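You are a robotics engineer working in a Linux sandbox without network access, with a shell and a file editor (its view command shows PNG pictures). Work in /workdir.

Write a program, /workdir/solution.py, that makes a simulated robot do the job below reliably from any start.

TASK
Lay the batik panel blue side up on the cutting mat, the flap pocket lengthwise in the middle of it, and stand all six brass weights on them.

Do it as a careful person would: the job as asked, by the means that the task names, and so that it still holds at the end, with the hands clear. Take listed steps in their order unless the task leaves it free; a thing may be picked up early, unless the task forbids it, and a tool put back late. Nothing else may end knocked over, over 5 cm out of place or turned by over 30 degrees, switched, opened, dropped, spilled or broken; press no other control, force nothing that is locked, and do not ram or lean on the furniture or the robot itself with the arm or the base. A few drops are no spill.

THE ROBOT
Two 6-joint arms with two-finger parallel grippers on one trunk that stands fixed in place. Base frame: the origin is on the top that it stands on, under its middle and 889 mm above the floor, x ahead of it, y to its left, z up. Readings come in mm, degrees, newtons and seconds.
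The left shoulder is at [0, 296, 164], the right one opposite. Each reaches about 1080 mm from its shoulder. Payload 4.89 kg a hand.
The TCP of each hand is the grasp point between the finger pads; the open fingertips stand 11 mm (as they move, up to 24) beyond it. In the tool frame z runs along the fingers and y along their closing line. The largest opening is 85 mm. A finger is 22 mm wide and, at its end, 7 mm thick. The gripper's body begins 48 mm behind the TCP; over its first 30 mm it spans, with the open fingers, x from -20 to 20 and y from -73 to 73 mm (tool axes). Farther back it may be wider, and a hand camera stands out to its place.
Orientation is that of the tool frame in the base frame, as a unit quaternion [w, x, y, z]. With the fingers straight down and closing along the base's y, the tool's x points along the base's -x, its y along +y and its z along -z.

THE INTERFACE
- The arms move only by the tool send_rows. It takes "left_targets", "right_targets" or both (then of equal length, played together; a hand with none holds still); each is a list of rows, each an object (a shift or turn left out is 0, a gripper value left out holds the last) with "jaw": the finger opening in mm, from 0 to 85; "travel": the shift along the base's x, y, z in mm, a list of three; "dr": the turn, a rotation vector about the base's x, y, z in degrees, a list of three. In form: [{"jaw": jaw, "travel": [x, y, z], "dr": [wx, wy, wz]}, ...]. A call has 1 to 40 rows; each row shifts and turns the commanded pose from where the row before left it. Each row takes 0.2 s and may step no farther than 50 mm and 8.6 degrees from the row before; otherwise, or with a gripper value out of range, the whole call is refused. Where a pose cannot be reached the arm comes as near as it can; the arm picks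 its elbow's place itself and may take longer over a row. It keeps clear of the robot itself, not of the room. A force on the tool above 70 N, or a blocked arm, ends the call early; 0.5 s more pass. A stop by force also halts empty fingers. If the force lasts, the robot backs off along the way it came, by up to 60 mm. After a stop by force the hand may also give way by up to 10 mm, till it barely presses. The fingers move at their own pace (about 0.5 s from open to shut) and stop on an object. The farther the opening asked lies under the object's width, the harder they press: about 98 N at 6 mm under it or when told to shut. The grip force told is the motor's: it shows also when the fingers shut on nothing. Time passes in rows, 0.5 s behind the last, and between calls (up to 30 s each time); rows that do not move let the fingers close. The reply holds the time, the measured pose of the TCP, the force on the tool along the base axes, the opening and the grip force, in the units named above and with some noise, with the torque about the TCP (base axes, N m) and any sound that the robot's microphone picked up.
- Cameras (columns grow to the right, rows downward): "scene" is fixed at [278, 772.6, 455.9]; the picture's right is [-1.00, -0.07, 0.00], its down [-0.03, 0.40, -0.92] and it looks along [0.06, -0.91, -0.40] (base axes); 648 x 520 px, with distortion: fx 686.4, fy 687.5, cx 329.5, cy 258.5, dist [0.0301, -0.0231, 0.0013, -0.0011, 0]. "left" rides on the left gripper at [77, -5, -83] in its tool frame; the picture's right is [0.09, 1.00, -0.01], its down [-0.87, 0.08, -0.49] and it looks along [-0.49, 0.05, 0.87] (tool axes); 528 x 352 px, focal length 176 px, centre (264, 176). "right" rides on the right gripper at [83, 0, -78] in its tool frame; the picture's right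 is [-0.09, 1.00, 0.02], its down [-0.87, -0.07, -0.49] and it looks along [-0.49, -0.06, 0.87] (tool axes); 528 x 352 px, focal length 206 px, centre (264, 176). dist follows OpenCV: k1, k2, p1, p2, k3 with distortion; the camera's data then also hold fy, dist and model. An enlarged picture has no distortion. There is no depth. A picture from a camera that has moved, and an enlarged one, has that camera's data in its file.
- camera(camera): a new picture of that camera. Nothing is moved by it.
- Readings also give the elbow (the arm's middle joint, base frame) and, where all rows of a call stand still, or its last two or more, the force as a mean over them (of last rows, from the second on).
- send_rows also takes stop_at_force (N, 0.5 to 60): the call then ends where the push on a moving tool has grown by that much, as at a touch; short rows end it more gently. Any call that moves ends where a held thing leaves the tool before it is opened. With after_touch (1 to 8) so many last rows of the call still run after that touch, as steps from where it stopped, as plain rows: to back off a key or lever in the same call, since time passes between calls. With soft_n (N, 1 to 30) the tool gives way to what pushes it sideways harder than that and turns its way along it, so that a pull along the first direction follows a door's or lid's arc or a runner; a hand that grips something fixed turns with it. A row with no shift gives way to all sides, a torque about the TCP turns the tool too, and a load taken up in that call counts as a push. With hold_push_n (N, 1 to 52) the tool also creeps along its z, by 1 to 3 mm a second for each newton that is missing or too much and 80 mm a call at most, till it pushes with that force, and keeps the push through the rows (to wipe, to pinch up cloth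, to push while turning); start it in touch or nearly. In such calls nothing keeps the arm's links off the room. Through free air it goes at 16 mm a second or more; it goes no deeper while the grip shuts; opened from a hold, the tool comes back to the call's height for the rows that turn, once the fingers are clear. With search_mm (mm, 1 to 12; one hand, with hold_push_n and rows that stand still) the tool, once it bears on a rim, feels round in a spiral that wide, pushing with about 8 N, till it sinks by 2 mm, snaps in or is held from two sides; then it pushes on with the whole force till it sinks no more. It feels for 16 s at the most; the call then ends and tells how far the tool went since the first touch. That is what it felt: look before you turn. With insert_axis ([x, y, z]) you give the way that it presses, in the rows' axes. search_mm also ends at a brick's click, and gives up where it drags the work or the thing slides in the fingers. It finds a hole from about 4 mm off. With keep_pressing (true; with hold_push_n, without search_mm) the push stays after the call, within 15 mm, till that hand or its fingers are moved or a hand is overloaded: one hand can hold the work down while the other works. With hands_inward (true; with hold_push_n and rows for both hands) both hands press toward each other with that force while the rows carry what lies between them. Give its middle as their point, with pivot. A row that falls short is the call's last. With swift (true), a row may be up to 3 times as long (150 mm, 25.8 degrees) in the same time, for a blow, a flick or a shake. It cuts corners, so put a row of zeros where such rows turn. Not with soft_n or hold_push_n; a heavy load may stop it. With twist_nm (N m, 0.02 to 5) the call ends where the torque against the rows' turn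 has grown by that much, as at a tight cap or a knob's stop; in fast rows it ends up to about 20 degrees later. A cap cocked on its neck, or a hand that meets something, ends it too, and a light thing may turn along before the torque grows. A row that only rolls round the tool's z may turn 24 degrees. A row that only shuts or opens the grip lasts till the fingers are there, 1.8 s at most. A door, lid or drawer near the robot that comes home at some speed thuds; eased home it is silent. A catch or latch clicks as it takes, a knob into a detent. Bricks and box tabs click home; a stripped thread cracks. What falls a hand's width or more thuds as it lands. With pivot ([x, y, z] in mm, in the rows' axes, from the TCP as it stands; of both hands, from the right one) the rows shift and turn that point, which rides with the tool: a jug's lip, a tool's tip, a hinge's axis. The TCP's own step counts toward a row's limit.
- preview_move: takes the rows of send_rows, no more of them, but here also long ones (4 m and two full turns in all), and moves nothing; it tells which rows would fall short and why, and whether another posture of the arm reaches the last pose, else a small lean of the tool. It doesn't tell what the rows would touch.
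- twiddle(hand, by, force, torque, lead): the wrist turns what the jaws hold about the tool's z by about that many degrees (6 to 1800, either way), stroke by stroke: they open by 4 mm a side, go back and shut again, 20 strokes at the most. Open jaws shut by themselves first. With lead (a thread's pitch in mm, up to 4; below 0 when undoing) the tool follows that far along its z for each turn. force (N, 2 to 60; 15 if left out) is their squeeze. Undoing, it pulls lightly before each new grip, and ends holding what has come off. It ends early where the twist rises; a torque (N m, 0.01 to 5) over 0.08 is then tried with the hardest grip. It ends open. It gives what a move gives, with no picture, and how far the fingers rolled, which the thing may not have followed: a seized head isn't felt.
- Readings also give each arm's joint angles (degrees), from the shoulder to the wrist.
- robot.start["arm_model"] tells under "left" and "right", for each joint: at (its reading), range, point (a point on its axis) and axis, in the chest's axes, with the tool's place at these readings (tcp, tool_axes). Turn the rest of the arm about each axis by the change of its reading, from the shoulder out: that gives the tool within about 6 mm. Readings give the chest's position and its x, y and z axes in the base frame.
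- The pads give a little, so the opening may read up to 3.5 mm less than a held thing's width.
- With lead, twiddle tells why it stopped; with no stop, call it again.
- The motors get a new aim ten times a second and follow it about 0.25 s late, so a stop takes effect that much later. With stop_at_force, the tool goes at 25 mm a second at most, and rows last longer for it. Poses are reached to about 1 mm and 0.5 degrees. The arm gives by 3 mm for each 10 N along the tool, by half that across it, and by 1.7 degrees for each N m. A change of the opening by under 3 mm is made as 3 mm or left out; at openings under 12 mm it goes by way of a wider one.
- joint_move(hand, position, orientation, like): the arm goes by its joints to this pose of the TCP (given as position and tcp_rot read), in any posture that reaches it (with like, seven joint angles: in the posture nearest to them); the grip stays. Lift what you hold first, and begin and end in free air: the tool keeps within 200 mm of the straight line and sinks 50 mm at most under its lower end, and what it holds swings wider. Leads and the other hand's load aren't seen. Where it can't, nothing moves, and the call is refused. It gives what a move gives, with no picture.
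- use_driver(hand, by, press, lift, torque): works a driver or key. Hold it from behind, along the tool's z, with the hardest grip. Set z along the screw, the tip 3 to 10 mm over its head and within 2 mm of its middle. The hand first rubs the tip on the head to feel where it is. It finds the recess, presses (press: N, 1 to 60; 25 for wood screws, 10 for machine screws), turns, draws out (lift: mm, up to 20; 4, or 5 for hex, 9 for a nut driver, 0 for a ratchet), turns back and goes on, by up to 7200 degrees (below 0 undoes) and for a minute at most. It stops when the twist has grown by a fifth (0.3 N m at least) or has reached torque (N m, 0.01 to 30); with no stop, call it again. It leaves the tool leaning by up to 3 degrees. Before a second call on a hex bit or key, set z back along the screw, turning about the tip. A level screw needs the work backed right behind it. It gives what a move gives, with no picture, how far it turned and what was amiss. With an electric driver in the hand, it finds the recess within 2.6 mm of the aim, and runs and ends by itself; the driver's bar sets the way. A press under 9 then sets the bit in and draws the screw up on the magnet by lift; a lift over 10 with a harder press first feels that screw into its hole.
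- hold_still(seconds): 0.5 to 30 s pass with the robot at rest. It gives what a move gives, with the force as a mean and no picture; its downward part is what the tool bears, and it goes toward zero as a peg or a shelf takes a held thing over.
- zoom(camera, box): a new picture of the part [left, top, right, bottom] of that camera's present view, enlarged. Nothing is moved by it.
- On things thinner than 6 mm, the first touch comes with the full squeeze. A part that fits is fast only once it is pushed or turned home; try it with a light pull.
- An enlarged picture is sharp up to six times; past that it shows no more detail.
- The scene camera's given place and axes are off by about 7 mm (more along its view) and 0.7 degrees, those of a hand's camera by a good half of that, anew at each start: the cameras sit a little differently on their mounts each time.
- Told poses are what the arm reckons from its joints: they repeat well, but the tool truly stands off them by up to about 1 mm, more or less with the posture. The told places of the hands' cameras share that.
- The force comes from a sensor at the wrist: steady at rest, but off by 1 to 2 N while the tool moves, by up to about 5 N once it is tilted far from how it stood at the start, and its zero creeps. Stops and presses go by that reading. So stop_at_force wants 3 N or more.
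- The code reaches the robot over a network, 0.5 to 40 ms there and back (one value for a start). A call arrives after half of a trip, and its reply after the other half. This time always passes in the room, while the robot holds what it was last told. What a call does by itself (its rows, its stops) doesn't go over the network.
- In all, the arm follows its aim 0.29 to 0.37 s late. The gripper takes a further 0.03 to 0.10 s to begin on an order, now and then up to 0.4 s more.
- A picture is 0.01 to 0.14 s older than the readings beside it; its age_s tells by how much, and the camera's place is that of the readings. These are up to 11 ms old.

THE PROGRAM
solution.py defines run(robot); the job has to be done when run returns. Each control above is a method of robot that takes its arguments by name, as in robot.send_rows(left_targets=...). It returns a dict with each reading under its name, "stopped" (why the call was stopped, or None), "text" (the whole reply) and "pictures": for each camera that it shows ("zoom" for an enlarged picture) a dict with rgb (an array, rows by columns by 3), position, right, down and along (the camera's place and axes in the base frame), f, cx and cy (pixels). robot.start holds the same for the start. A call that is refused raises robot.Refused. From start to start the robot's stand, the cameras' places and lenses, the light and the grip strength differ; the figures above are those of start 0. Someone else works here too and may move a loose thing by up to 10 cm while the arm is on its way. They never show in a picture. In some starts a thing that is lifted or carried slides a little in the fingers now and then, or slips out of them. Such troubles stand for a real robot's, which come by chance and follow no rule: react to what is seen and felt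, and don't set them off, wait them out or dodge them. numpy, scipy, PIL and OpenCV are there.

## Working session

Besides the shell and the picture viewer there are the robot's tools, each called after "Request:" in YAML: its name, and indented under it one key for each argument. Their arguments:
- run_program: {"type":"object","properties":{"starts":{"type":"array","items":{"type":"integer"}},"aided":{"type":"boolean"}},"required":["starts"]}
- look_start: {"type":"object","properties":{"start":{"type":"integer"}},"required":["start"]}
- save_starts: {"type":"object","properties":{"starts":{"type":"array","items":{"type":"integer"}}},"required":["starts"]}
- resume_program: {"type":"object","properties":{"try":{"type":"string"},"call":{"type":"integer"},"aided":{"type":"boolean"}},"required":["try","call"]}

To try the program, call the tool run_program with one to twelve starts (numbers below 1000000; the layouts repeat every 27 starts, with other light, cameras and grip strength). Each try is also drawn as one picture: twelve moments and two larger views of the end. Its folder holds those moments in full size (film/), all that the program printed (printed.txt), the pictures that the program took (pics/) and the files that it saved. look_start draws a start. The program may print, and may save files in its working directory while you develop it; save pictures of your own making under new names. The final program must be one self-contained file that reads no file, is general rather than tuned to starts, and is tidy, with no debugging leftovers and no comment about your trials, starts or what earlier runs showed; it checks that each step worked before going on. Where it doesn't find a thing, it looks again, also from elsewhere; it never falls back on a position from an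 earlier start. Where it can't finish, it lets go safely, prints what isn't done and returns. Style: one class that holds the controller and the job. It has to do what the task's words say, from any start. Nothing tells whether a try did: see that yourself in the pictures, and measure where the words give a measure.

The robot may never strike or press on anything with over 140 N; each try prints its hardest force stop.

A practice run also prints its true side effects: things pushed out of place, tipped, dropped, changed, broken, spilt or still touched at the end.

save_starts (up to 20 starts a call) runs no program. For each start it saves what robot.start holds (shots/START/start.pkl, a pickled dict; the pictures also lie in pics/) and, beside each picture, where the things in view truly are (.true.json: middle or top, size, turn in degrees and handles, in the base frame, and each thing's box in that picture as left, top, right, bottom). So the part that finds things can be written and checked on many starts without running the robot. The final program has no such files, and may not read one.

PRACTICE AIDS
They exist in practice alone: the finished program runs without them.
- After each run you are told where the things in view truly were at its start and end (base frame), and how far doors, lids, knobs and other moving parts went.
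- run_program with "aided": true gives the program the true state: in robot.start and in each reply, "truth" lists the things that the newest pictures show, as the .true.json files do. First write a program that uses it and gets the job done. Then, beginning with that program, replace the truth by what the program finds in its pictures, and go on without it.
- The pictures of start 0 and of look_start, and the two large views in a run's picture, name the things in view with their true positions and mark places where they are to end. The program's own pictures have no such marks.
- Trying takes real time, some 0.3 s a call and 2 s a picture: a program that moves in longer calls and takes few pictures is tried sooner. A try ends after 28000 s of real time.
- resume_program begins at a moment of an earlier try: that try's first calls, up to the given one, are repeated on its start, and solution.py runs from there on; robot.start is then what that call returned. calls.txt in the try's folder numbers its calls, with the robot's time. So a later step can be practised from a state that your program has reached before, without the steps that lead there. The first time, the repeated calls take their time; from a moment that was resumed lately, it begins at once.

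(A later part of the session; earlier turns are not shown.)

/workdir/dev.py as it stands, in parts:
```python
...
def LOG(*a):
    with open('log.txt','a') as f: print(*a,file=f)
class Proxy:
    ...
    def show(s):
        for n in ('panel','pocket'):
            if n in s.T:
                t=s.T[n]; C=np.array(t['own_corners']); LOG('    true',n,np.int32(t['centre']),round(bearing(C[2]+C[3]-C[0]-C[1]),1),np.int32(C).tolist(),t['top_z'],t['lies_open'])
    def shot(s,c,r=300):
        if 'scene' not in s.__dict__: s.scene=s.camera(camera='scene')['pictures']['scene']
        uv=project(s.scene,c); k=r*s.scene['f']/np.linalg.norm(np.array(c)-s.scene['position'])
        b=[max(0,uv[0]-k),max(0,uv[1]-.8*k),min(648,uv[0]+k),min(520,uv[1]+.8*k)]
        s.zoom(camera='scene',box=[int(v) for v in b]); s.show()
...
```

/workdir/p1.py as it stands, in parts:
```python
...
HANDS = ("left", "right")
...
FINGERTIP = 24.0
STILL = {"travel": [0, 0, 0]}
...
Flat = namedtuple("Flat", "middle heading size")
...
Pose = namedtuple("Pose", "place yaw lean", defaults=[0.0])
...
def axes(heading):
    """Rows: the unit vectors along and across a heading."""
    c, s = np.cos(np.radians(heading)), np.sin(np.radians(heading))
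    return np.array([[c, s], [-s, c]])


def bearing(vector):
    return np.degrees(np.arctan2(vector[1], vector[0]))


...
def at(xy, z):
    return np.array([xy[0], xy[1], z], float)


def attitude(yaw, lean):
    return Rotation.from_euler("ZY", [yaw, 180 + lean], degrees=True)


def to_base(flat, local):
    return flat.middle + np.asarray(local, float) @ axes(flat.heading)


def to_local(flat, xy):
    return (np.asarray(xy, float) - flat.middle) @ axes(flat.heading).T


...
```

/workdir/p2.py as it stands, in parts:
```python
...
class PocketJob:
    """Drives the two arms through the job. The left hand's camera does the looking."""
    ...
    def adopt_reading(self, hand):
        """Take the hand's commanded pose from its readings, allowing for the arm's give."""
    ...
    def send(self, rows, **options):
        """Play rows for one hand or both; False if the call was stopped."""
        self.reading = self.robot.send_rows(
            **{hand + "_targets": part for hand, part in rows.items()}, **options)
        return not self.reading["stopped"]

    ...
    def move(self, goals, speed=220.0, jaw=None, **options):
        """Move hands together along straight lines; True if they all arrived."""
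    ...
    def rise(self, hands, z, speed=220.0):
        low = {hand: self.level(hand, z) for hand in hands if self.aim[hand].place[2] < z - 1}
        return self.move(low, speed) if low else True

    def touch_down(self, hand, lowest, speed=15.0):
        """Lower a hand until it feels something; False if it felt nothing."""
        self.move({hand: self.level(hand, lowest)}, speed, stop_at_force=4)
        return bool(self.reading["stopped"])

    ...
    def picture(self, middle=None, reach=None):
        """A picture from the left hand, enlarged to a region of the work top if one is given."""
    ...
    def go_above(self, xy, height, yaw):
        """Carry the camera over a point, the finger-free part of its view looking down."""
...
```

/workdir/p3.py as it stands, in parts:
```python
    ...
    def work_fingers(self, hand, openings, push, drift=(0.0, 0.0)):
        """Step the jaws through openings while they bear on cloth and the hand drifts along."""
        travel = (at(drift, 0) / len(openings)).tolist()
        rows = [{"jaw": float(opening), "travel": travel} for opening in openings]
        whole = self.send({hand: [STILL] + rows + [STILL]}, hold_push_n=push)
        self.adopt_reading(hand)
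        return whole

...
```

View /workdir/m0.png

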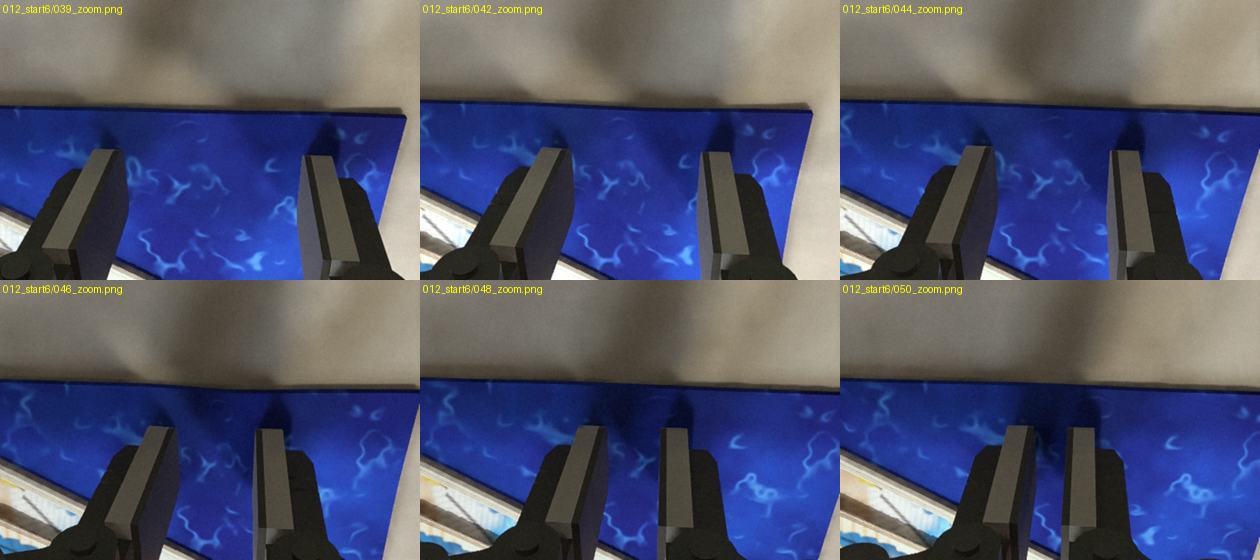

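```bash
cd /workdir && grep STATE runs/010_start6/log.txt | head -1; cat > e8.py <<'EOF'
def run(robot):
    R=Proxy(robot); st=dict(R.hold_still(seconds=0.5)); st['pictures']=R.camera(camera='left')['pictures']; R.start=st
    j=PocketJob(R); j.mat_top=2.5
    def test(h,xy,yaw,close=False):
        LOG('TEST',h,xy,yaw)
        j.rise([h],40); j.move({h:Pose(at(xy,40),yaw)},jaw=45); j.move({h:Pose(at(xy,28),yaw)}); j.touch_down(h,10)
        for k in range(3):
            if not j.send({h:[STILL]*3},hold_push_n=12): break
            LOG('      ',j.reading[h+'_torque'],j.reading.get(h+'_mean force'))
        if close: j.work_fingers(h,[38,30,23,16,9],12,(20,0))
        j.adopt_reading(h); j.rise([h],40)
    test('left',(302,150),90,True)
    test('left',(312,227),90)
    test('left',(302,216),90)
    j.rise(HANDS,200); j.move({'left':Pose([450,400,300],0)})
    test('right',(302.8,227.8),90,True)
EOF
cat p1.py p2.py p3.py dev.py e8.py > solution.py
```

```text
STATE 53 {'mat_top': 2.6000000000000014, 'mount_error': [0.66, 4.13, -7.19, 0.03, -0.0, 0.09], 'mat': [[398.8, 9.2], 1.7, [407.2, 303.0]], 'panel': [[486.6, 60.2], -31.1, [331.5, 263.4]], 'pocket': [[438.8, 120.3], -62.7, [390.6, 220.4]]}
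```

Request:
resume_program:
  try: "runs/010_start6"
  call: 29

```text
start 6: the program ran to its end; ended at 86 s after 35 calls; force stops 0; side effects: bag panel is still touched; picture: runs/013_start6/film.png
truly, at the start (base frame, mm): batik panel middle [431.0, 341.0, 0.0], its own corners [[269.0, 479.0, 0.0], [257.0, 207.0, 0.0], [600.0, 207.0, 0.0], [609.0, 470.0, 0.0]], 100% lying open; flap pocket middle [382.0, 347.0, 3.0], its own corners [[276.0, 515.0, 0.0], [185.0, 369.0, 0.0], [447.0, 189.0, 2.0], [553.0, 358.0, 3.0]], 100% lying open; brass pattern weight middle [224.0, -225.0, 17.0], turned 92.0 degrees; brass pattern weight middle [277.0, -224.0, 17.0], turned -89.0 degrees; brass pattern weight middle [330.0, -223.0, 17.0], turned -89.0 degrees; brass pattern weight middle [383.0, -221.0, 17.0], turned -89.0 degrees; brass pattern weight middle [435.0, -220.0, 17.0], turned -89.0 degrees; brass pattern weight middle [488.0, -219.0, 17.0], turned -89.0 degrees; green cutting mat middle [398.0, 11.0, 1.0], turned -88.0 degrees; small spray bottle middle [414.0, -425.0, 111.0], turned 162.0 degrees; wooden weight tray middle [356.0, -222.0, 4.0], turned -89.0 degrees
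truly, at the end (base frame, mm): batik panel middle [434.0, 339.0, 1.0], its own corners [[267.0, 470.0, 0.0], [297.0, 207.0, 0.0], [602.0, 207.0, 0.0], [607.0, 470.0, 0.0]], 100% lying open; flap pocket middle [383.0, 345.0, 6.0], its own corners [[274.0, 510.0, 0.0], [187.0, 362.0, 0.0], [450.0, 188.0, 2.0], [553.0, 358.0, 3.0]], 100% lying open; brass pattern weight middle [224.0, -225.0, 17.0], turned 92.0 degrees; brass pattern weight middle [277.0, -224.0, 17.0], turned -89.0 degrees; brass pattern weight middle [330.0, -223.0, 17.0], turned -89.0 degrees; brass pattern weight middle [383.0, -221.0, 17.0], turned -89.0 degrees; brass pattern weight middle [435.0, -220.0, 17.0], turned -89.0 degrees; brass pattern weight middle [488.0, -219.0, 17.0], turned -89.0 degrees; green cutting mat middle [403.0, 9.0, 1.0], turned -89.0 degrees
```

```bash
cd /workdir && grep -E "TEST|hold|stop|^   " runs/013_start6/log.txt | cut -c1-200
```

```text
TEST left (302, 150) 90
#6 t47.5 (1) l [301.6, 149.6, 24.2] F[-0.8, 1.7, 2.3] g45.3/1 stop=4 row 3 (left hand): touch
#7 t48.8 (1) l [301.7, 149.6, 24.1] F[-3.4, 2.9, 14.6] g45.5/4 hold=12 
       [-0.08, 0.03, -0.01] [-2.7, 2.54, 12.13]
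#8 t50.1 (1) l [301.6, 149.6, 24.1] F[-3.5, 2.4, 12.5] g45.3/3 hold=12 
       [-0.08, -0.01, -0.02] [-3.31, 2.6, 12.57]
#9 t51.3 (1) l [301.6, 149.6, 24.1] F[-3.0, 2.4, 12.2] g45.3/3 hold=12 
       [-0.1, 0.02, -0.02] [-3.08, 2.4, 11.28]
#10 t53.4 (2) l [320.9, 149.2, 26.5] F[-3.8, 1.0, 11.6] g8.7/1 hold=12 
TEST left (312, 227) 90
#14 t57.5 (3) l [311.8, 228.2, 22.7] F[0.1, 0.7, 2.2] g44.9/1 stop=4 row 4 (left hand): touch
#15 t58.8 (3) l [312.0, 228.2, 22.2] F[-1.8, 1.6, 12.4] g45.3/3 hold=12 
       [-0.1, 0.19, -0.02] [-1.29, 1.51, 9.83]
#16 t60.0 (4) l [312.1, 228.2, 22.2] F[-2.6, 1.8, 11.8] g45.3/2 hold=12 
       [-0.13, 0.18, -0.01] [-2.16, 1.76, 12.09]
#17 t61.3 (3) l [312.0, 228.2, 22.3] F[-1.8, 1.5, 9.4] g44.9/2 hold=12 
       [-0.17, 0.12, -0.02] [-2.23, 1.69, 11.47]
TEST left (302, 216) 90
#21 t65.2 (4) l [301.5, 216.1, 22.7] F[-0.1, 0.7, 2.8] g44.9/0 stop=4 row 4 (left hand): touch
#22 t66.4 (4) l [301.7, 216.0, 22.6] F[0.0, 0.4, 3.4] g44.9/0 hold=12 
       [0.0, 0.2, -0.01] [-1.7, 1.03, 9.76]
#23 t67.7 (7) l [302.6, 215.8, 22.1] F[-2.5, 0.4, 22.8] g45.5/6 hold=12 
       [-0.07, 0.46, -0.01] [-2.23, 1.31, 12.08]
#24 t69.0 (7) l [302.5, 215.9, 22.4] F[-0.2, 0.2, 5.1] g44.9/0 hold=12 
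       [-0.02, 0.21, -0.02] [-1.49, -0.14, 12.68]
TEST right (302.8, 227.8) 90
#30 t79.5 (3) r [302.2, 229.0, 22.6] F[-0.6, -1.1, 1.6] g45.3/0 stop=4 row 4 (right hand): touch
#31 t80.8 (3) r [302.2, 228.9, 22.3] F[-1.7, -4.5, 12.2] g45.3/2 hold=12 
       [0.05, 0.06, 0.03] [-1.28, -3.75, 9.84]
#32 t82.0 (3) r [302.2, 228.9, 22.3] F[-1.9, -4.2, 12.1] g45.3/2 hold=12 
       [0.01, 0.04, 0.02] [-1.55, -4.38, 11.86]
#33 t83.3 (3) r [302.2, 228.9, 22.3] F[-1.5, -4.5, 11.8] g45.3/2 hold=12 
       [0.04, 0.11, 0.04] [-1.55, -4.39, 11.89]
#34 t85.3 (10) r [320.8, 229.9, 24.4] F[-5.9, -0.2, 11.4] g10.3/18 hold=12 
```

```bash
cd /workdir && cat > e8.py <<'EOF'
def run(robot):
    V={898:1,744:2,999:3,924:4}[int(robot.start['pictures']['scene']['position'][0])]
    R=Proxy(robot); j=PocketJob(R); R.camera(camera='scene'); j.rise(HANDS,400); j.go_above((420,150),560,0); j.picture(); j.mat_top=R.T['mat']['foot_top_z'][1]
    low=j.mat_top+24
    h,end,lean={1:('left',0,0),2:('right',0,0),3:('left',1,0),4:('left',0,15)}[V]
    LOG('VAR',h,end,lean)
    if h=='right': j.move({'left':Pose([450,400,400],0)})
    def spot(d):
        C=np.array(R.T['panel']['own_corners'])[:,:2]; hd=bearing(C[2]-C[1]); A=axes(hd)
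        return (C[1]+d*A[0] if end==0 else C[2]-d*A[0])+15*A[1],hd+90
    xy,yaw=spot(33); j.move({h:Pose(at(xy,150),yaw,lean)},jaw=45); R.camera(camera=h)
    for d in range(33,67,3):
        xy,yaw=spot(d)
        j.move({h:Pose(at(xy,low+5),yaw,lean)}); j.touch_down(h,low-20)
        out=[]
        for k in range(3):
            ok=j.send({h:[STILL]*3},hold_push_n=9)
            out.append((j.reading[h+'_ft_force'][2],j.reading[h+'_torque'][1]))
            if not ok: out.append('STOP'); break
        LOG('RES',d,j.reading[h+'_position'][2],out)
        j.adopt_reading(h); j.rise([h],low+5)
EOF
cat p1.py p2.py p3.py dev.py e8.py > solution.py
```

```text
(no output)
```

Request:
run_program:
  starts: [8,6,9,2]
  aided: true

```text
start 8: the program ran to its end; ended at 91 s after 80 calls; force stops 0; side effects: none; picture: runs/014_start8/film.png
truly, at the start (base frame, mm): batik panel middle [448.0, 243.0, 0.0], its own corners [[297.0, 392.0, 0.0], [264.0, 123.0, 0.0], [607.0, 97.0, 0.0], [635.0, 359.0, 0.0]], 100% lying open; flap pocket middle [399.0, 253.0, 4.0], its own corners [[306.0, 428.0, 0.0], [205.0, 289.0, 0.0], [453.0, 91.0, 2.0], [570.0, 251.0, 3.0]], 100% lying open; brass pattern weight middle [199.0, -306.0, 17.0], turned -109.0 degrees; brass pattern weight middle [252.0, -309.0, 17.0], turned -93.0 degrees; brass pattern weight middle [305.0, -312.0, 17.0], turned -93.0 degrees; brass pattern weight middle [358.0, -314.0, 17.0], turned -93.0 degrees; brass pattern weight middle [411.0, -317.0, 17.0], turned -93.0 degrees; brass pattern weight middle [464.0, -320.0, 17.0], turned -93.0 degrees; green cutting mat middle [383.0, -84.0, 1.0], turned -93.0 degrees; small spray bottle middle [323.0, -522.0, 111.0], turned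 40.0 degrees; wooden weight tray middle [331.0, -313.0, 4.0], turned -93.0 degrees
truly, at the end (base frame, mm): batik panel middle [448.0, 243.0, 0.0], its own corners [[297.0, 392.0, 0.0], [264.0, 123.0, 0.0], [607.0, 97.0, 0.0], [635.0, 359.0, 0.0]], 100% lying open; flap pocket middle [399.0, 253.0, 4.0], its own corners [[306.0, 428.0, 0.0], [205.0, 289.0, 0.0], [453.0, 91.0, 2.0], [570.0, 251.0, 3.0]], 100% lying open; brass pattern weight middle [199.0, -306.0, 17.0], turned -109.0 degrees; brass pattern weight middle [252.0, -309.0, 17.0], turned -93.0 degrees; brass pattern weight middle [305.0, -312.0, 17.0], turned -93.0 degrees; brass pattern weight middle [358.0, -314.0, 17.0], turned -93.0 degrees; brass pattern weight middle [411.0, -317.0, 17.0], turned -93.0 degrees; brass pattern weight middle [464.0, -320.0, 17.0], turned -93.0 degrees; green cutting mat middle [383.0, -84.0, 1.0], turned -93.0 degrees; small spray bottle middle [323.0, -522.0, 111.0], turned 40.0 degrees; wooden weight tray middle [331.0, -313.0, 4.0], turned -93.0 degrees

start 6: the program ran to its end; ended at 98 s after 81 calls; force stops 0; side effects: none; picture: runs/014_start6/film.png
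truly, at the start (base frame, mm): batik panel middle [431.0, 341.0, 0.0], its own corners [[269.0, 479.0, 0.0], [257.0, 207.0, 0.0], [600.0, 207.0, 0.0], [609.0, 470.0, 0.0]], 100% lying open; flap pocket middle [382.0, 347.0, 3.0], its own corners [[276.0, 515.0, 0.0], [185.0, 369.0, 0.0], [447.0, 189.0, 2.0], [553.0, 358.0, 3.0]], 100% lying open; brass pattern weight middle [224.0, -225.0, 17.0], turned 92.0 degrees; brass pattern weight middle [277.0, -224.0, 17.0], turned -89.0 degrees; brass pattern weight middle [330.0, -223.0, 17.0], turned -89.0 degrees; brass pattern weight middle [383.0, -221.0, 17.0], turned -89.0 degrees; brass pattern weight middle [435.0, -220.0, 17.0], turned -89.0 degrees; brass pattern weight middle [488.0, -219.0, 17.0], turned -89.0 degrees; green cutting mat middle [398.0, 11.0, 1.0], turned -88.0 degrees; small spray bottle middle [414.0, -425.0, 111.0], turned 162.0 degrees; wooden weight tray middle [356.0, -222.0, 4.0], turned -89.0 degrees
truly, at the end (base frame, mm): batik panel middle [431.0, 341.0, 0.0], its own corners [[269.0, 479.0, 0.0], [257.0, 207.0, 0.0], [600.0, 207.0, 0.0], [609.0, 470.0, 0.0]], 100% lying open; flap pocket middle [382.0, 347.0, 3.0], its own corners [[276.0, 515.0, 0.0], [185.0, 369.0, 0.0], [447.0, 189.0, 2.0], [553.0, 358.0, 3.0]], 100% lying open; brass pattern weight middle [224.0, -225.0, 17.0], turned 92.0 degrees; brass pattern weight middle [277.0, -224.0, 17.0], turned -89.0 degrees; brass pattern weight middle [330.0, -223.0, 17.0], turned -89.0 degrees; brass pattern weight middle [383.0, -221.0, 17.0], turned -89.0 degrees; brass pattern weight middle [435.0, -220.0, 17.0], turned -89.0 degrees; brass pattern weight middle [488.0, -219.0, 17.0], turned -89.0 degrees; green cutting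 mat middle [398.0, 11.0, 1.0], turned -88.0 degrees; wooden weight tray middle [356.0, -222.0, 4.0], turned -89.0 degrees

start 9: the program ran to its end; ended at 90 s after 80 calls; force stops 0; side effects: none; picture: runs/014_start9/film.png
truly, at the start (base frame, mm): batik panel middle [486.0, 229.0, -6.0], its own corners [[353.0, 395.0, -6.0], [290.0, 131.0, -6.0], [627.0, 65.0, -6.0], [685.0, 322.0, -6.0]], 100% lying open; flap pocket middle [439.0, 245.0, -2.0], its own corners [[367.0, 429.0, -6.0], [251.0, 303.0, -6.0], [473.0, 77.0, -4.0], [609.0, 222.0, -2.0]], 100% lying open; brass pattern weight middle [175.0, -287.0, 11.0], turned -104.0 degrees; brass pattern weight middle [227.0, -296.0, 11.0], turned -100.0 degrees; brass pattern weight middle [279.0, -305.0, 11.0], turned -100.0 degrees; brass pattern weight middle [332.0, -314.0, 11.0], turned -100.0 degrees; brass pattern weight middle [384.0, -323.0, 11.0], turned -100.0 degrees; brass pattern weight middle [436.0, -332.0, 11.0], turned -100.0 degrees; green cutting mat middle [388.0, -84.0, -5.0], turned -100.0 degrees; small spray bottle middle [307.0, -522.0, 105.0], turned -26.0 degrees; wooden weight tray middle [305.0, -310.0, -2.0], turned -100.0 degrees
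truly, at the end (base frame, mm): batik panel middle [486.0, 229.0, -6.0], its own corners [[353.0, 395.0, -6.0], [290.0, 131.0, -6.0], [627.0, 65.0, -6.0], [685.0, 322.0, -6.0]], 100% lying open; flap pocket middle [439.0, 245.0, -2.0], its own corners [[367.0, 429.0, -6.0], [251.0, 303.0, -6.0], [473.0, 77.0, -4.0], [609.0, 222.0, -2.0]], 100% lying open; brass pattern weight middle [175.0, -287.0, 11.0], turned -104.0 degrees; brass pattern weight middle [227.0, -296.0, 11.0], turned -100.0 degrees; brass pattern weight middle [279.0, -305.0, 11.0], turned -100.0 degrees; brass pattern weight middle [332.0, -314.0, 11.0], turned -100.0 degrees; brass pattern weight middle [384.0, -323.0, 11.0], turned -100.0 degrees; brass pattern weight middle [436.0, -332.0, 11.0], turned -100.0 degrees; green cutting mat middle [388.0, -84.0, -5.0], turned -100.0 degrees; small spray bottle middle [307.0, -522.0, 105.0], turned -26.0 degrees

start 2: the program ran to its end; ended at 92 s after 80 calls; force stops 0; side effects: none; picture: runs/014_start2/film.png
truly, at the start (base frame, mm): batik panel middle [474.0, 293.0, -2.0], its own corners [[316.0, 435.0, -2.0], [295.0, 165.0, -2.0], [638.0, 154.0, -2.0], [655.0, 417.0, -2.0]], 100% lying open; flap pocket middle [425.0, 301.0, 2.0], its own corners [[324.0, 471.0, -2.0], [229.0, 329.0, -2.0], [485.0, 141.0, 0.0], [596.0, 306.0, 2.0]], 100% lying open; brass pattern weight middle [249.0, -267.0, 15.0], turned 86.0 degrees; brass pattern weight middle [302.0, -267.0, 15.0], turned -90.0 degrees; brass pattern weight middle [355.0, -268.0, 15.0], turned -90.0 degrees; brass pattern weight middle [408.0, -268.0, 15.0], turned -90.0 degrees; brass pattern weight middle [461.0, -268.0, 15.0], turned -90.0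 degrees; brass pattern weight middle [514.0, -269.0, 15.0], turned -90.0 degrees; green cutting mat middle [430.0, -41.0, -1.0], turned -93.0 degrees; small spray bottle middle [308.0, -451.0, 109.0], turned -74.0 degrees; wooden weight tray middle [381.0, -268.0, 2.0], turned -90.0 degrees
truly, at the end (base frame, mm): batik panel middle [471.0, 290.0, -2.0], its own corners [[315.0, 435.0, -2.0], [291.0, 165.0, -2.0], [634.0, 150.0, -2.0], [654.0, 412.0, -2.0]], 100% lying open; flap pocket middle [422.0, 299.0, 2.0], its own corners [[324.0, 471.0, -2.0], [227.0, 330.0, -2.0], [480.0, 138.0, 0.0], [593.0, 302.0, 2.0]], 100% lying open; brass pattern weight middle [249.0, -267.0, 15.0], turned 86.0 degrees; brass pattern weight middle [302.0, -267.0, 15.0], turned -90.0 degrees; brass pattern weight middle [355.0, -268.0, 15.0], turned -90.0 degrees; brass pattern weight middle [408.0, -268.0, 15.0], turned -90.0 degrees; brass pattern weight middle [461.0, -268.0, 15.0], turned -90.0 degrees; brass pattern weight middle [514.0, -269.0, 15.0], turned -90.0 degrees; green cutting mat middle [430.0, -41.0, -1.0], turned -93.0 degrees; small spray bottle middle [308.0, -451.0, 109.0], turned -74.0 degrees; wooden weight tray middle [381.0, -268.0, 2.0], turned -90.0 degrees
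```

```bash
cd /workdir && grep -hE "VAR|RES" runs/014_start*/log.txt | cut -c1-200
```

```text
VAR left 0 15
RES 33 21.8 [(2.8, -0.11), (5.3, -0.1), (24.4, -0.1)]
RES 36 23.0 [(9.5, 0.06), (9.6, 0.02), (2.5, -0.07)]
RES 39 22.4 [(8.2, -0.12), (8.8, -0.11), (8.8, -0.1)]
RES 42 22.3 [(9.9, 0.14), (7.9, 0.1), (7.8, 0.09)]
RES 45 22.6 [(8.6, 0.0), (8.6, -0.01), (8.6, -0.03)]
RES 48 22.7 [(9.2, -0.01), (6.0, -0.04), (4.2, -0.06)]
RES 51 22.8 [(11.2, 0.03), (10.7, -0.07), (2.4, -0.11)]
RES 54 22.1 [(8.9, 0.06), (4.5, -0.03), (4.3, -0.14)]
RES 57 22.4 [(5.0, -0.11), (14.8, -0.04), (2.8, -0.14)]
RES 60 22.6 [(9.1, 0.01), (9.1, 0.02), (7.2, -0.04)]
RES 63 22.5 [(4.6, -0.17), (18.7, 0.05), (5.4, -0.08)]
RES 66 22.3 [(7.7, 0.0), (8.6, -0.01), (8.5, 0.03)]
VAR right 0 0
RES 33 21.9 [(9.4, 0.03), (7.4, 0.0), (9.6, 0.02)]
RES 36 21.9 [(8.6, 0.03), (9.0, 0.06), (9.3, -0.02)]
RES 39 22.0 [(9.7, 0.07), (9.7, -0.03), (9.8, -0.02)]
RES 42 22.0 [(8.8, 0.18), (8.8, 0.19), (9.1, 0.19)]
RES 45 22.1 [(8.9, 0.03), (9.1, 0.08), (9.7, 0.03)]
RES 48 21.9 [(9.2, -0.09), (9.2, -0.1), (7.4, -0.08)]
RES 51 22.1 [(9.5, 0.15), (7.2, 0.16), (10.1, 0.16)]
RES 54 22.0 [(9.3, 0.06), (9.1, 0.01), (9.4, 0.06)]
RES 57 22.0 [(9.0, 0.13), (9.5, 0.16), (9.3, 0.14)]
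RES 60 21.7 [(9.2, 0.03), (9.5, 0.08), (9.7, 0.06)]
RES 63 22.0 [(8.7, 0.1), (8.8, 0.06), (9.2, 0.11)]
RES 66 22.2 [(8.8, 0.0), (8.9, 0.0), (9.2, 0.01)]
VAR left 0 0
RES 33 22.5 [(8.5, 0.0), (8.4, -0.03), (8.4, 0.01)]
RES 36 22.6 [(9.1, 0.11), (8.8, 0.06), (8.8, 0.05)]
RES 39 22.7 [(8.8, -0.01), (9.0, -0.03), (8.7, -0.01)]
RES 42 22.4 [(8.9, 0.05), (8.8, 0.08), (8.7, 0.04)]
RES 45 22.6 [(9.2, 0.11), (8.9, 0.08), (8.9, 0.11)]
RES 48 22.4 [(8.7, 0.03), (9.1, -0.01), (8.9, 0.05)]
RES 51 22.6 [(9.3, -0.03), (9.3, -0.04), (9.3, -0.02)]
RES 54 22.7 [(9.5, -0.03), (7.7, -0.02), (7.8, -0.01)]
RES 57 22.4 [(8.1, 0.0), (9.3, 0.01), (9.2, 0.02)]
RES 60 22.6 [(9.8, 0.04), (9.2, 0.1), (9.1, 0.14)]
RES 63 22.8 [(7.7, -0.04), (8.7, -0.04), (8.8, -0.08)]
RES 66 22.6 [(8.1, 0.0), (8.3, 0.04), (9.1, 0.01)]
VAR left 1 0
RES 33 16.5 [(8.5, 0.04), (8.6, 0.03), (8.8, 0.04)]
RES 36 16.4 [(8.4, 0.12), (8.5, 0.1), (10.5, 0.15)]
RES 39 16.2 [(9.8, 0.07), (10.0, 0.06), (10.0, 0.03)]
RES 42 16.4 [(7.9, -0.11), (8.2, -0.05), (8.4, -0.1)]
RES 45 16.6 [(8.4, -0.02), (8.7, -0.01), (8.9, 0.02)]
RES 48 16.4 [(8.4, 0.1), (10.7, 0.14), (8.9, 0.1)]
RES 51 16.6 [(8.5, 0.14), (8.6, 0.13), (8.7, 0.14)]
RES 54 16.3 [(9.9, 0.1), (8.2, 0.02), (8.0, 0.09)]
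RES 57 16.5 [(8.1, -0.03), (9.1, 0.02), (9.1, 0.03)]
RES 60 16.3 [(10.0, 0.06), (6.7, -0.07), (9.6, -0.05)]
RES 63 16.5 [(8.1, -0.17), (8.7, -0.13), (10.4, -0.11)]
RES 66 16.6 [(8.1, -0.06), (8.2, -0.06), (8.0, -0.06)]
```

```bash
cd /workdir && cat > e8.py <<'EOF'
def run(robot):
    R=Proxy(robot); st=dict(R.hold_still(seconds=0.5)); st['pictures']=R.camera(camera='left')['pictures']; R.start=st
    j=PocketJob(R); j.mat_top=2.5; h='left'
    j.rise(HANDS,200); j.move({'right':Pose([560,-200,300],50)})
    for yaw,leans in ((90,(0,-15,-30)),(0,(0,15,30)),(-45,(0,10,20,30)),(-90,(0,15,30))):
      for lean in leans:
        def P(z): return Pose(at((299,235),z)-attitude(yaw,lean).apply([0,0,23]),yaw,lean)
        j.move({h:P(25)}); j.move({h:P(9)}); j.touch_down(h,5)
        out=[]
        for k in range(4):
            ok=j.send({h:[STILL]*3},hold_push_n=11)
            out.append(j.reading[h+'_ft_force'][2])
            if not ok: out.append('STOP'); break
        LOG('RES',yaw,lean,out,j.reading['left_ft_force'],j.reading['left_joint angles'])
        j.adopt_reading(h); j.rise([h],45)
EOF
cat p1.py p2.py p3.py dev.py e8.py > solution.py
```

```text
(no output)
```

Request:
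resume_program:
  try: "runs/010_start6"
  call: 29

```text
start 6: the program ran to its end; ended at 175 s after 108 calls; force stops 0; side effects: none; picture: runs/015_start6/film.png
truly, at the start (base frame, mm): batik panel middle [431.0, 341.0, 0.0], its own corners [[269.0, 479.0, 0.0], [257.0, 207.0, 0.0], [600.0, 207.0, 0.0], [609.0, 470.0, 0.0]], 100% lying open; flap pocket middle [382.0, 347.0, 3.0], its own corners [[276.0, 515.0, 0.0], [185.0, 369.0, 0.0], [447.0, 189.0, 2.0], [553.0, 358.0, 3.0]], 100% lying open; brass pattern weight middle [224.0, -225.0, 17.0], turned 92.0 degrees; brass pattern weight middle [277.0, -224.0, 17.0], turned -89.0 degrees; brass pattern weight middle [330.0, -223.0, 17.0], turned -89.0 degrees; brass pattern weight middle [383.0, -221.0, 17.0], turned -89.0 degrees; brass pattern weight middle [435.0, -220.0, 17.0], turned -89.0 degrees; brass pattern weight middle [488.0, -219.0, 17.0], turned -89.0 degrees; green cutting mat middle [398.0, 11.0, 1.0], turned -88.0 degrees; small spray bottle middle [414.0, -425.0, 111.0], turned 162.0 degrees; wooden weight tray middle [356.0, -222.0, 4.0], turned -89.0 degrees
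truly, at the end (base frame, mm): batik panel middle [431.0, 341.0, 0.0], its own corners [[269.0, 478.0, 0.0], [256.0, 207.0, 0.0], [600.0, 207.0, 0.0], [609.0, 470.0, 0.0]], 100% lying open; flap pocket middle [382.0, 347.0, 3.0], its own corners [[276.0, 515.0, 0.0], [185.0, 369.0, 0.0], [447.0, 189.0, 2.0], [552.0, 357.0, 3.0]], 100% lying open; brass pattern weight middle [224.0, -225.0, 17.0], turned 92.0 degrees; brass pattern weight middle [277.0, -224.0, 17.0], turned -89.0 degrees; brass pattern weight middle [330.0, -223.0, 17.0], turned -89.0 degrees; brass pattern weight middle [383.0, -221.0, 17.0], turned -89.0 degrees; brass pattern weight middle [435.0, -220.0, 17.0], turned -89.0 degrees; brass pattern weight middle [488.0, -219.0, 17.0], turned -89.0 degrees; green cutting mat middle [398.0, 11.0, 1.0], turned -88.0 degrees; small spray bottle middle [414.0, -425.0, 111.0], turned 162.0 degrees; wooden weight tray middle [356.0, -222.0, 4.0], turned -89.0 degrees
```

```bash
cd /workdir && grep -hE "VAR|RES" runs/015_start*/log.txt | cut -c1-200
```

```text
RES 90 0 [11.7, 10.5, 10.0, 15.5] [-3.0, 3.0, 15.5] [11.6, -7.1, 0.0, 152.2, 145.0, 90.0, 101.2]
RES 90 -15 [12.8, 13.7, 3.3, 10.3] [0.2, 0.9, 10.3] [23.7, -0.8, 0.0, 145.6, 138.7, 103.4, 114.6]
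RES 90 -30 [13.9, 11.2, 11.3, 11.5] [0.4, -2.7, 11.5] [33.1, 7.1, 0.0, 138.3, 128.4, 114.7, 126.6]
RES 0 0 [2.9, 3.1, 2.5, 2.3] [0.2, 0.6, 2.3] [11.3, -7.6, 0.0, 152.6, 145.3, 90.1, 11.7]
RES 0 15 [13.0, 10.6, 11.3, 12.3] [-1.2, 0.4, 12.3] [9.2, -1.3, 0.0, 142.5, 126.6, 87.8, 8.9]
RES 0 30 [11.8, 12.1, 12.2, 12.2] [0.1, 3.2, 12.2] [7.6, 7.3, 0.0, 133.1, 110.7, 86.1, 6.5]
RES -45 0 [7.6, 15.7, 5.4, 4.5] [0.1, -0.5, 4.5] [11.5, -7.3, 0.0, 152.2, 144.6, 90.1, -33.5]
RES -45 10 [11.2, 11.2, 11.4, 11.4] [-1.1, 0.9, 11.4] [15.9, -2.2, 0.0, 144.9, 134.2, 94.7, -28.6]
RES -45 20 [10.3, 11.9, 11.9, 12.0] [1.7, 0.7, 12.0] [19.5, 3.5, 0.0, 137.8, 123.6, 98.8, -24.3]
RES -45 30 [13.6, 12.8, 12.9, 12.5] [1.8, 1.7, 12.5] [21.9, 10.0, 0.0, 130.4, 112.3, 101.4, -20.1]
RES -90 0 [9.7, 9.9, 10.4, 9.8] [0.8, 2.1, 9.8] [11.3, -7.6, 0.0, 152.4, 144.5, 90.1, -78.8]
RES -90 15 [10.5, 11.4, 8.8, 11.5] [1.6, 0.3, 11.5] [23.9, -0.3, 0.0, 145.3, 138.7, 103.4, -65.5]
RES -90 30 [13.4, 11.9, 12.1, 11.6] [-0.6, -1.1, 11.6] [33.0, 7.4, 0.0, 137.9, 127.7, 114.7, -53.1]
```

```bash
cd /workdir && cat > e8.py <<'EOF'
def tips(xy,z,yaw,lean=0.0):
    return Pose(at(xy,z)-attitude(yaw,lean).apply([-11*np.sign(lean),0,FINGERTIP]),yaw,lean)
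def run(robot):
    V={898:1,744:2,999:3,924:4}[int(robot.start['pictures']['scene']['position'][0])]
    R=Proxy(robot); j=PocketJob(R); R.camera(camera='scene'); j.rise(HANDS,400); j.go_above((420,150),560,0); j.picture(); j.mat_top=top=R.T['mat']['foot_top_z'][1]
    ang,lean,lift={1:(45,22,30),2:(45,22,45),3:(25,22,35),4:(0,26,28)}[V]
    LOG('VAR',ang,lean,lift)
    C=np.array(R.T['panel']['own_corners'])[:,:2]; P=Flat(C.mean(0),bearing(C[2]-C[1]),np.array([343,268.]))
    T=Flat(np.array(R.T['mat']['centre'][:2])+[5,4],{1:-3,2:2,3:-10,4:-3}[V],P.size); c=at(T.middle,0)
    corner={'left':to_local(P,C[1]),'right':to_local(P,C[2])}; way={'left':ang,'right':180-ang}; LE={'left':lean,'right':0}
    first={'left':np.array([14,14]),'right':np.array([-14,14])}
    def poses(f,z,d,back=0,hs=HANDS): return {h:tips(to_base(f,corner[h]+first[h]+(22.5+d)*axes(way[h])[0]-[0,back]),top+z,f.heading+way[h]-90,LE[h]) for h in hs}
    j.move(poses(P,110,0,hs=['left']),jaw=45); j.move(poses(P,200,0,hs=['right']),jaw=45); j.picture(); j.move(poses(P,10,0),150)
    def z(h): R.zoom(camera=h,box=[144,100,384,260])
    for h in HANDS:
        j.touch_down(h,top+5)
        drift=20*axes(P.heading+way[h])[0]
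        j.send({h:[STILL]*3+[{'jaw':g,'travel':at(drift/5,0).tolist()} for g in (38,31,24,17,10)]+[STILL]},hold_push_n=8); j.adopt_reading(h)
        ease = j.reading[h + "_position"][2] + 2.5 - j.aim[h].place[2]
        j.send({h: [{"travel": [0, 0, float(ease)]}, STILL, STILL, {"jaw": 0}]}); j.adopt_reading(h); z(h)
    j.move(poses(P,lift,22),50); R.shot(at(P.middle,0))
    j.move(poses(T,lift,22,12),90); R.shot(c); z('left'); z('right')
    j.move(poses(T,6,20),50)
    j.move(poses(T,6,6),50,jaw=36); z('left'); z('right')
    for h in HANDS: j.touch_down(h,top+5)
    rows = {h: [STILL] + [{"travel": at(-3*axes(T.heading+way[h])[0], 0).tolist(), "jaw": jaw} for jaw in (40, 44, 48, 52, 56, 60)] for h in HANDS}
    R.show(); j.send(rows, hold_push_n=4)
    for h in HANDS: j.adopt_reading(h)
    j.rise(HANDS,top+54,60); z('left'); z('right'); R.shot(c)
EOF
cat p1.py p2.py p3.py dev.py e8.py > solution.py
```

```text
(no output)
```

Request:
run_program:
  starts: [8,6,9,2]
  aided: true

```text
start 8: the program ran to its end; ended at 43 s after 36 calls; force stops 0; side effects: none; picture: runs/016_start8/film.png
truly, at the start (base frame, mm): batik panel middle [448.0, 243.0, 0.0], its own corners [[297.0, 392.0, 0.0], [264.0, 123.0, 0.0], [607.0, 97.0, 0.0], [635.0, 359.0, 0.0]], 100% lying open; flap pocket middle [399.0, 253.0, 4.0], its own corners [[306.0, 428.0, 0.0], [205.0, 289.0, 0.0], [453.0, 91.0, 2.0], [570.0, 251.0, 3.0]], 100% lying open; brass pattern weight middle [199.0, -306.0, 17.0], turned -109.0 degrees; brass pattern weight middle [252.0, -309.0, 17.0], turned -93.0 degrees; brass pattern weight middle [305.0, -312.0, 17.0], turned -93.0 degrees; brass pattern weight middle [358.0, -314.0, 17.0], turned -93.0 degrees; brass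 pattern weight middle [411.0, -317.0, 17.0], turned -93.0 degrees; brass pattern weight middle [464.0, -320.0, 17.0], turned -93.0 degrees; green cutting mat middle [383.0, -84.0, 1.0], turned -93.0 degrees; small spray bottle middle [323.0, -522.0, 111.0], turned 40.0 degrees; wooden weight tray middle [331.0, -313.0, 4.0], turned -93.0 degrees
truly, at the end (base frame, mm): batik panel middle [377.0, -81.0, 4.0], its own corners [[218.0, 61.0, 4.0], [205.0, -204.0, 4.0], [542.0, -217.0, 4.0], [557.0, 44.0, 4.0]], 100% lying open; flap pocket middle [328.0, -73.0, 7.0], its own corners [[226.0, 97.0, 3.0], [132.0, -46.0, 0.0], [389.0, -233.0, 6.0], [499.0, -67.0, 7.0]], 100% lying open; brass pattern weight middle [199.0, -306.0, 17.0], turned -109.0 degrees; brass pattern weight middle [252.0, -309.0, 17.0], turned -93.0 degrees; brass pattern weight middle [305.0, -312.0, 17.0], turned -93.0 degrees; brass pattern weight middle [358.0, -314.0, 17.0], turned -93.0 degrees; brass pattern weight middle [411.0, -317.0, 17.0], turned -93.0 degrees; brass pattern weight middle [464.0, -320.0, 17.0], turned -93.0 degrees; green cutting mat middle [383.0, -84.0, 1.0], turned -93.0 degrees; wooden weight tray middle [331.0, -313.0, 4.0], turned -93.0 degrees; small spray bottle middle [323.0, -522.0, 111.0], turned 40.0 degrees

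start 6: the program ran to its end; ended at 52 s after 36 calls; force stops 0; side effects: none; picture: runs/016_start6/film.png
truly, at the start (base frame, mm): batik panel middle [431.0, 341.0, 0.0], its own corners [[269.0, 479.0, 0.0], [257.0, 207.0, 0.0], [600.0, 207.0, 0.0], [609.0, 470.0, 0.0]], 100% lying open; flap pocket middle [382.0, 347.0, 3.0], its own corners [[276.0, 515.0, 0.0], [185.0, 369.0, 0.0], [447.0, 189.0, 2.0], [553.0, 358.0, 3.0]], 100% lying open; brass pattern weight middle [224.0, -225.0, 17.0], turned 92.0 degrees; brass pattern weight middle [277.0, -224.0, 17.0], turned -89.0 degrees; brass pattern weight middle [330.0, -223.0, 17.0], turned -89.0 degrees; brass pattern weight middle [383.0, -221.0, 17.0], turned -89.0 degrees; brass pattern weight middle [435.0, -220.0, 17.0], turned -89.0 degrees; brass pattern weight middle [488.0, -219.0, 17.0], turned -89.0 degrees; green cutting mat middle [398.0, 11.0, 1.0], turned -88.0 degrees; small spray bottle middle [414.0, -425.0, 111.0], turned 162.0 degrees; wooden weight tray middle [356.0, -222.0, 4.0], turned -89.0 degrees
truly, at the end (base frame, mm): batik panel middle [396.0, 14.0, 4.0], its own corners [[228.0, 145.0, 4.0], [236.0, -121.0, 4.0], [570.0, -108.0, 4.0], [568.0, 151.0, 4.0]], 100% lying open; flap pocket middle [347.0, 18.0, 7.0], its own corners [[234.0, 181.0, 3.0], [149.0, 31.0, 0.0], [419.0, -137.0, 6.0], [517.0, 36.0, 7.0]], 100% lying open; brass pattern weight middle [224.0, -225.0, 17.0], turned 92.0 degrees; brass pattern weight middle [277.0, -224.0, 17.0], turned -89.0 degrees; brass pattern weight middle [330.0, -223.0, 17.0], turned -89.0 degrees; brass pattern weight middle [383.0, -221.0, 17.0], turned -89.0 degrees; brass pattern weight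 middle [435.0, -220.0, 17.0], turned -89.0 degrees; brass pattern weight middle [488.0, -219.0, 17.0], turned -89.0 degrees; green cutting mat middle [398.0, 11.0, 1.0], turned -88.0 degrees; wooden weight tray middle [356.0, -222.0, 4.0], turned -89.0 degrees; small spray bottle middle [414.0, -425.0, 111.0], turned 162.0 degrees

start 9: the program ran to its end; ended at 49 s after 36 calls; force stops 0; side effects: none; picture: runs/016_start9/film.png
truly, at the start (base frame, mm): batik panel middle [486.0, 229.0, -6.0], its own corners [[353.0, 395.0, -6.0], [290.0, 131.0, -6.0], [627.0, 65.0, -6.0], [685.0, 322.0, -6.0]], 100% lying open; flap pocket middle [439.0, 245.0, -2.0], its own corners [[367.0, 429.0, -6.0], [251.0, 303.0, -6.0], [473.0, 77.0, -4.0], [609.0, 222.0, -2.0]], 100% lying open; brass pattern weight middle [175.0, -287.0, 11.0], turned -104.0 degrees; brass pattern weight middle [227.0, -296.0, 11.0], turned -100.0 degrees; brass pattern weight middle [279.0, -305.0, 11.0], turned -100.0 degrees; brass pattern weight middle [332.0, -314.0, 11.0], turned -100.0 degrees; brass pattern weight middle [384.0, -323.0, 11.0], turned -100.0 degrees; brass pattern weight middle [436.0, -332.0, 11.0], turned -100.0 degrees; green cutting mat middle [388.0, -84.0, -5.0], turned -100.0 degrees; small spray bottle middle [307.0, -522.0, 105.0], turned -26.0 degrees; wooden weight tray middle [305.0, -310.0, -2.0], turned -100.0 degrees
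truly, at the end (base frame, mm): batik panel middle [387.0, -85.0, -1.0], its own corners [[251.0, 79.0, -2.0], [200.0, -187.0, -2.0], [515.0, -243.0, -1.0], [584.0, 11.0, -2.0]], 100% lying open; flap pocket middle [340.0, -70.0, 2.0], its own corners [[265.0, 113.0, -3.0], [150.0, -14.0, -6.0], [377.0, -237.0, 0.0], [510.0, -89.0, 2.0]], 100% lying open; brass pattern weight middle [175.0, -287.0, 11.0], turned -104.0 degrees; brass pattern weight middle [227.0, -296.0, 11.0], turned -100.0 degrees; brass pattern weight middle [279.0, -305.0, 11.0], turned -100.0 degrees; brass pattern weight middle [332.0, -314.0, 11.0], turned -100.0 degrees; brass pattern weight middle [384.0, -323.0, 11.0], turned -100.0 degrees; brass pattern weight middle [436.0, -332.0, 11.0], turned -100.0 degrees; green cutting mat middle [388.0, -84.0, -5.0], turned -100.0 degrees; wooden weight tray middle [305.0, -310.0, -2.0], turned -100.0 degrees; small spray bottle middle [307.0, -522.0, 105.0], turned -26.0 degrees

start 2: the program ran to its end; ended at 42 s after 36 calls; force stops 0; side effects: none; picture: runs/016_start2/film.png
truly, at the start (base frame, mm): batik panel middle [474.0, 293.0, -2.0], its own corners [[316.0, 435.0, -2.0], [295.0, 165.0, -2.0], [638.0, 154.0, -2.0], [655.0, 417.0, -2.0]], 100% lying open; flap pocket middle [425.0, 301.0, 2.0], its own corners [[324.0, 471.0, -2.0], [229.0, 329.0, -2.0], [485.0, 141.0, 0.0], [596.0, 306.0, 2.0]], 100% lying open; brass pattern weight middle [249.0, -267.0, 15.0], turned 86.0 degrees; brass pattern weight middle [302.0, -267.0, 15.0], turned -90.0 degrees; brass pattern weight middle [355.0, -268.0, 15.0], turned -90.0 degrees; brass pattern weight middle [408.0, -268.0, 15.0], turned -90.0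 degrees; brass pattern weight middle [461.0, -268.0, 15.0], turned -90.0 degrees; brass pattern weight middle [514.0, -269.0, 15.0], turned -90.0 degrees; green cutting mat middle [430.0, -41.0, -1.0], turned -93.0 degrees; small spray bottle middle [308.0, -451.0, 109.0], turned -74.0 degrees; wooden weight tray middle [381.0, -268.0, 2.0], turned -90.0 degrees
truly, at the end (base frame, mm): batik panel middle [439.0, -6.0, 3.0], its own corners [[286.0, 141.0, 0.0], [269.0, -128.0, 3.0], [592.0, -149.0, 2.0], [624.0, 112.0, 2.0]], 100% lying open; flap pocket middle [391.0, 4.0, 6.0], its own corners [[296.0, 177.0, -2.0], [196.0, 38.0, -1.0], [446.0, -158.0, 4.0], [562.0, 3.0, 6.0]], 100% lying open; brass pattern weight middle [249.0, -267.0, 15.0], turned 86.0 degrees; brass pattern weight middle [302.0, -267.0, 15.0], turned -90.0 degrees; brass pattern weight middle [355.0, -268.0, 15.0], turned -90.0 degrees; brass pattern weight middle [408.0, -268.0, 15.0], turned -90.0 degrees; brass pattern weight middle [461.0, -268.0, 15.0], turned -90.0 degrees; brass pattern weight middle [514.0, -269.0, 15.0], turned -90.0 degrees; green cutting mat middle [430.0, -41.0, -1.0], turned -93.0 degrees; wooden weight tray middle [381.0, -268.0, 2.0], turned -90.0 degrees; small spray bottle middle [308.0, -451.0, 109.0], turned -74.0 degrees
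```

```bash
cd /workdir && for d in runs/016_start*; do echo $d; grep -hE -A1 "VAR|hold=8|limit|true panel" $d/log.txt | grep -vE "^--|true pocket" | cut -c1-200; done
```

```text
runs/016_start2
VAR 0 26 28
#7 t8.4 (2) l [332.0, 177.2, 136.6] F[1.2, -0.8, 0.3] g45.4/0 
#12 t19.1 (14) l [351.9, 176.4, 25.5] F[-0.9, -1.9, 5.0] g10.1/1 hold=8 
#13 t21.1 (14) l [352.2, 176.9, 27.9] F[0.1, -1.2, 1.5] g3.2/20 
#16 t25.7 (18) r [584.7, 169.3, 23.3] F[3.9, 1.1, 7.4] g9.4/1 hold=8 
#17 t27.8 (13) r [582.7, 169.6, 24.0] F[0.9, 0.0, 0.7] g3.2/20 
    true panel [474 288   7] -2.2 [[315, 427, -1], [341, 164, 10], [597, 158, 9], [652, 410, 28]] 42.0 0.97
    true panel [439   0  10] -3.9 [[284, 143, 0], [304, -122, 10], [560, -135, 8], [620, 116, 34]] 42.0 0.96
    true panel [439  -6   3] -4.3 [[286, 141, 0], [269, -128, 3], [591, -149, 2], [624, 112, 2]] 18.0 1.0
    true panel [439  -6   3] -4.3 [[286, 141, 0], [269, -128, 3], [592, -149, 2], [624, 112, 2]] 19.0 1.0
runs/016_start6
VAR 45 22 45
#7 t8.3 (2) l [285.8, 238.2, 139.1] F[-0.3, 1.6, -0.1] g45.3/0 
#12 t19.1 (17) l [300.1, 251.0, 27.1] F[-0.2, 0.4, 3.6] g9.9/1 hold=8 
#13 t25.4 (28) l [300.3, 251.6, 27.9] F[0.0, 1.7, 0.4] g3.2/42 
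#16 t29.9 (15) r [557.6, 250.7, 24.5] F[3.1, -4.6, 9.2] g9.2/1 hold=8 
#17 t36.2 (30) r [556.3, 251.4, 25.6] F[1.0, -0.8, 0.5] g2.1/38 
    true panel [425 335  13] -0.3 [[261, 468, 0], [292, 240, 29], [580, 243, 37], [601, 462, 0]] 67.0 0.97
    true panel [408 189  14] 3.2 [[237, 312, 0], [280, 86, 29], [568, 107, 36], [576, 326, 0]] 66.0 0.96
    true panel [395  16   4] 2.0 [[226, 145, 4], [240, -113, 4], [566, -98, 4], [566, 153, 4]] 18.0 1.0
    true panel [396  14   4] 1.6 [[228, 145, 4], [236, -121, 4], [570, -108, 4], [568, 151, 4]] 18.0 1.0
runs/016_start8
VAR 45 22 30
#7 t8.0 (2) l [294.9, 151.8, 138.6] F[1.2, -0.3, -0.2] g45.2/0 
#12 t19.8 (16) l [309.9, 163.1, 27.0] F[-1.4, -2.2, 7.4] g8.4/2 hold=8 
#13 t21.4 (12) l [310.3, 164.8, 29.3] F[0.6, -0.3, 0.0] g3.2/34 
#16 t25.9 (16) r [567.2, 143.1, 25.8] F[3.1, -3.1, 7.6] g8.4/1 hold=8 
#17 t27.5 (11) r [565.6, 143.6, 26.7] F[0.6, -0.3, 0.7] g2.4/32 
    true panel [443 241   8] -4.7 [[290, 387, 0], [304, 156, 16], [590, 136, 22], [629, 356, 0]] 53.0 0.97
    true panel [412  97   8] -1.6 [[251, 234, 0], [277, 4, 15], [565, -2, 23], [591, 222, 0]] 52.0 0.98
    true panel [379 -77   4] -2.8 [[221, 65, 4], [217, -191, 4], [542, -206, 4], [560, 47, 4]] 17.0 1.0
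    true panel [377 -81   4] -2.5 [[218, 61, 4], [205, -204, 4], [542, -217, 4], [557, 44, 4]] 18.0 1.0
runs/016_start9
VAR 25 22 35
#7 t7.5 (2) l [327.9, 149.7, 134.1] F[-0.8, 0.5, 1.6] g45.1/0 
#12 t17.5 (15) l [347.2, 153.2, 21.1] F[-6.5, -0.4, 14.9] g10.5/2 hold=8 
#13 t23.7 (33) l [347.4, 154.4, 26.3] F[-2.3, 0.4, 2.4] g3.1/38 
#16 t28.1 (16) r [583.8, 105.9, 19.3] F[3.7, -2.2, 6.9] g9.7/1 hold=8 
#17 t34.3 (30) r [582.2, 105.8, 20.0] F[1.4, -0.3, 0.7] g2.7/32 
    true panel [483 224   4] -12.2 [[351, 389, -6], [340, 136, 16], [576, 89, 19], [683, 313, -5]] 53.0 0.97
    true panel [385 -96   6] -11.2 [[250, 67, -2], [243, -187, 16], [481, -230, 19], [583, -3, -1]] 53.0 0.97
    true panel [386 -84  -1] -10.7 [[251, 80, -2], [210, -186, -1], [509, -237, -2], [584, 12, -2]] 17.0 1.0
    true panel [387 -85  -1] -10.8 [[251, 79, -2], [200, -187, -2], [515, -243, -1], [584, 11, -2]] 14.0 1.0
```

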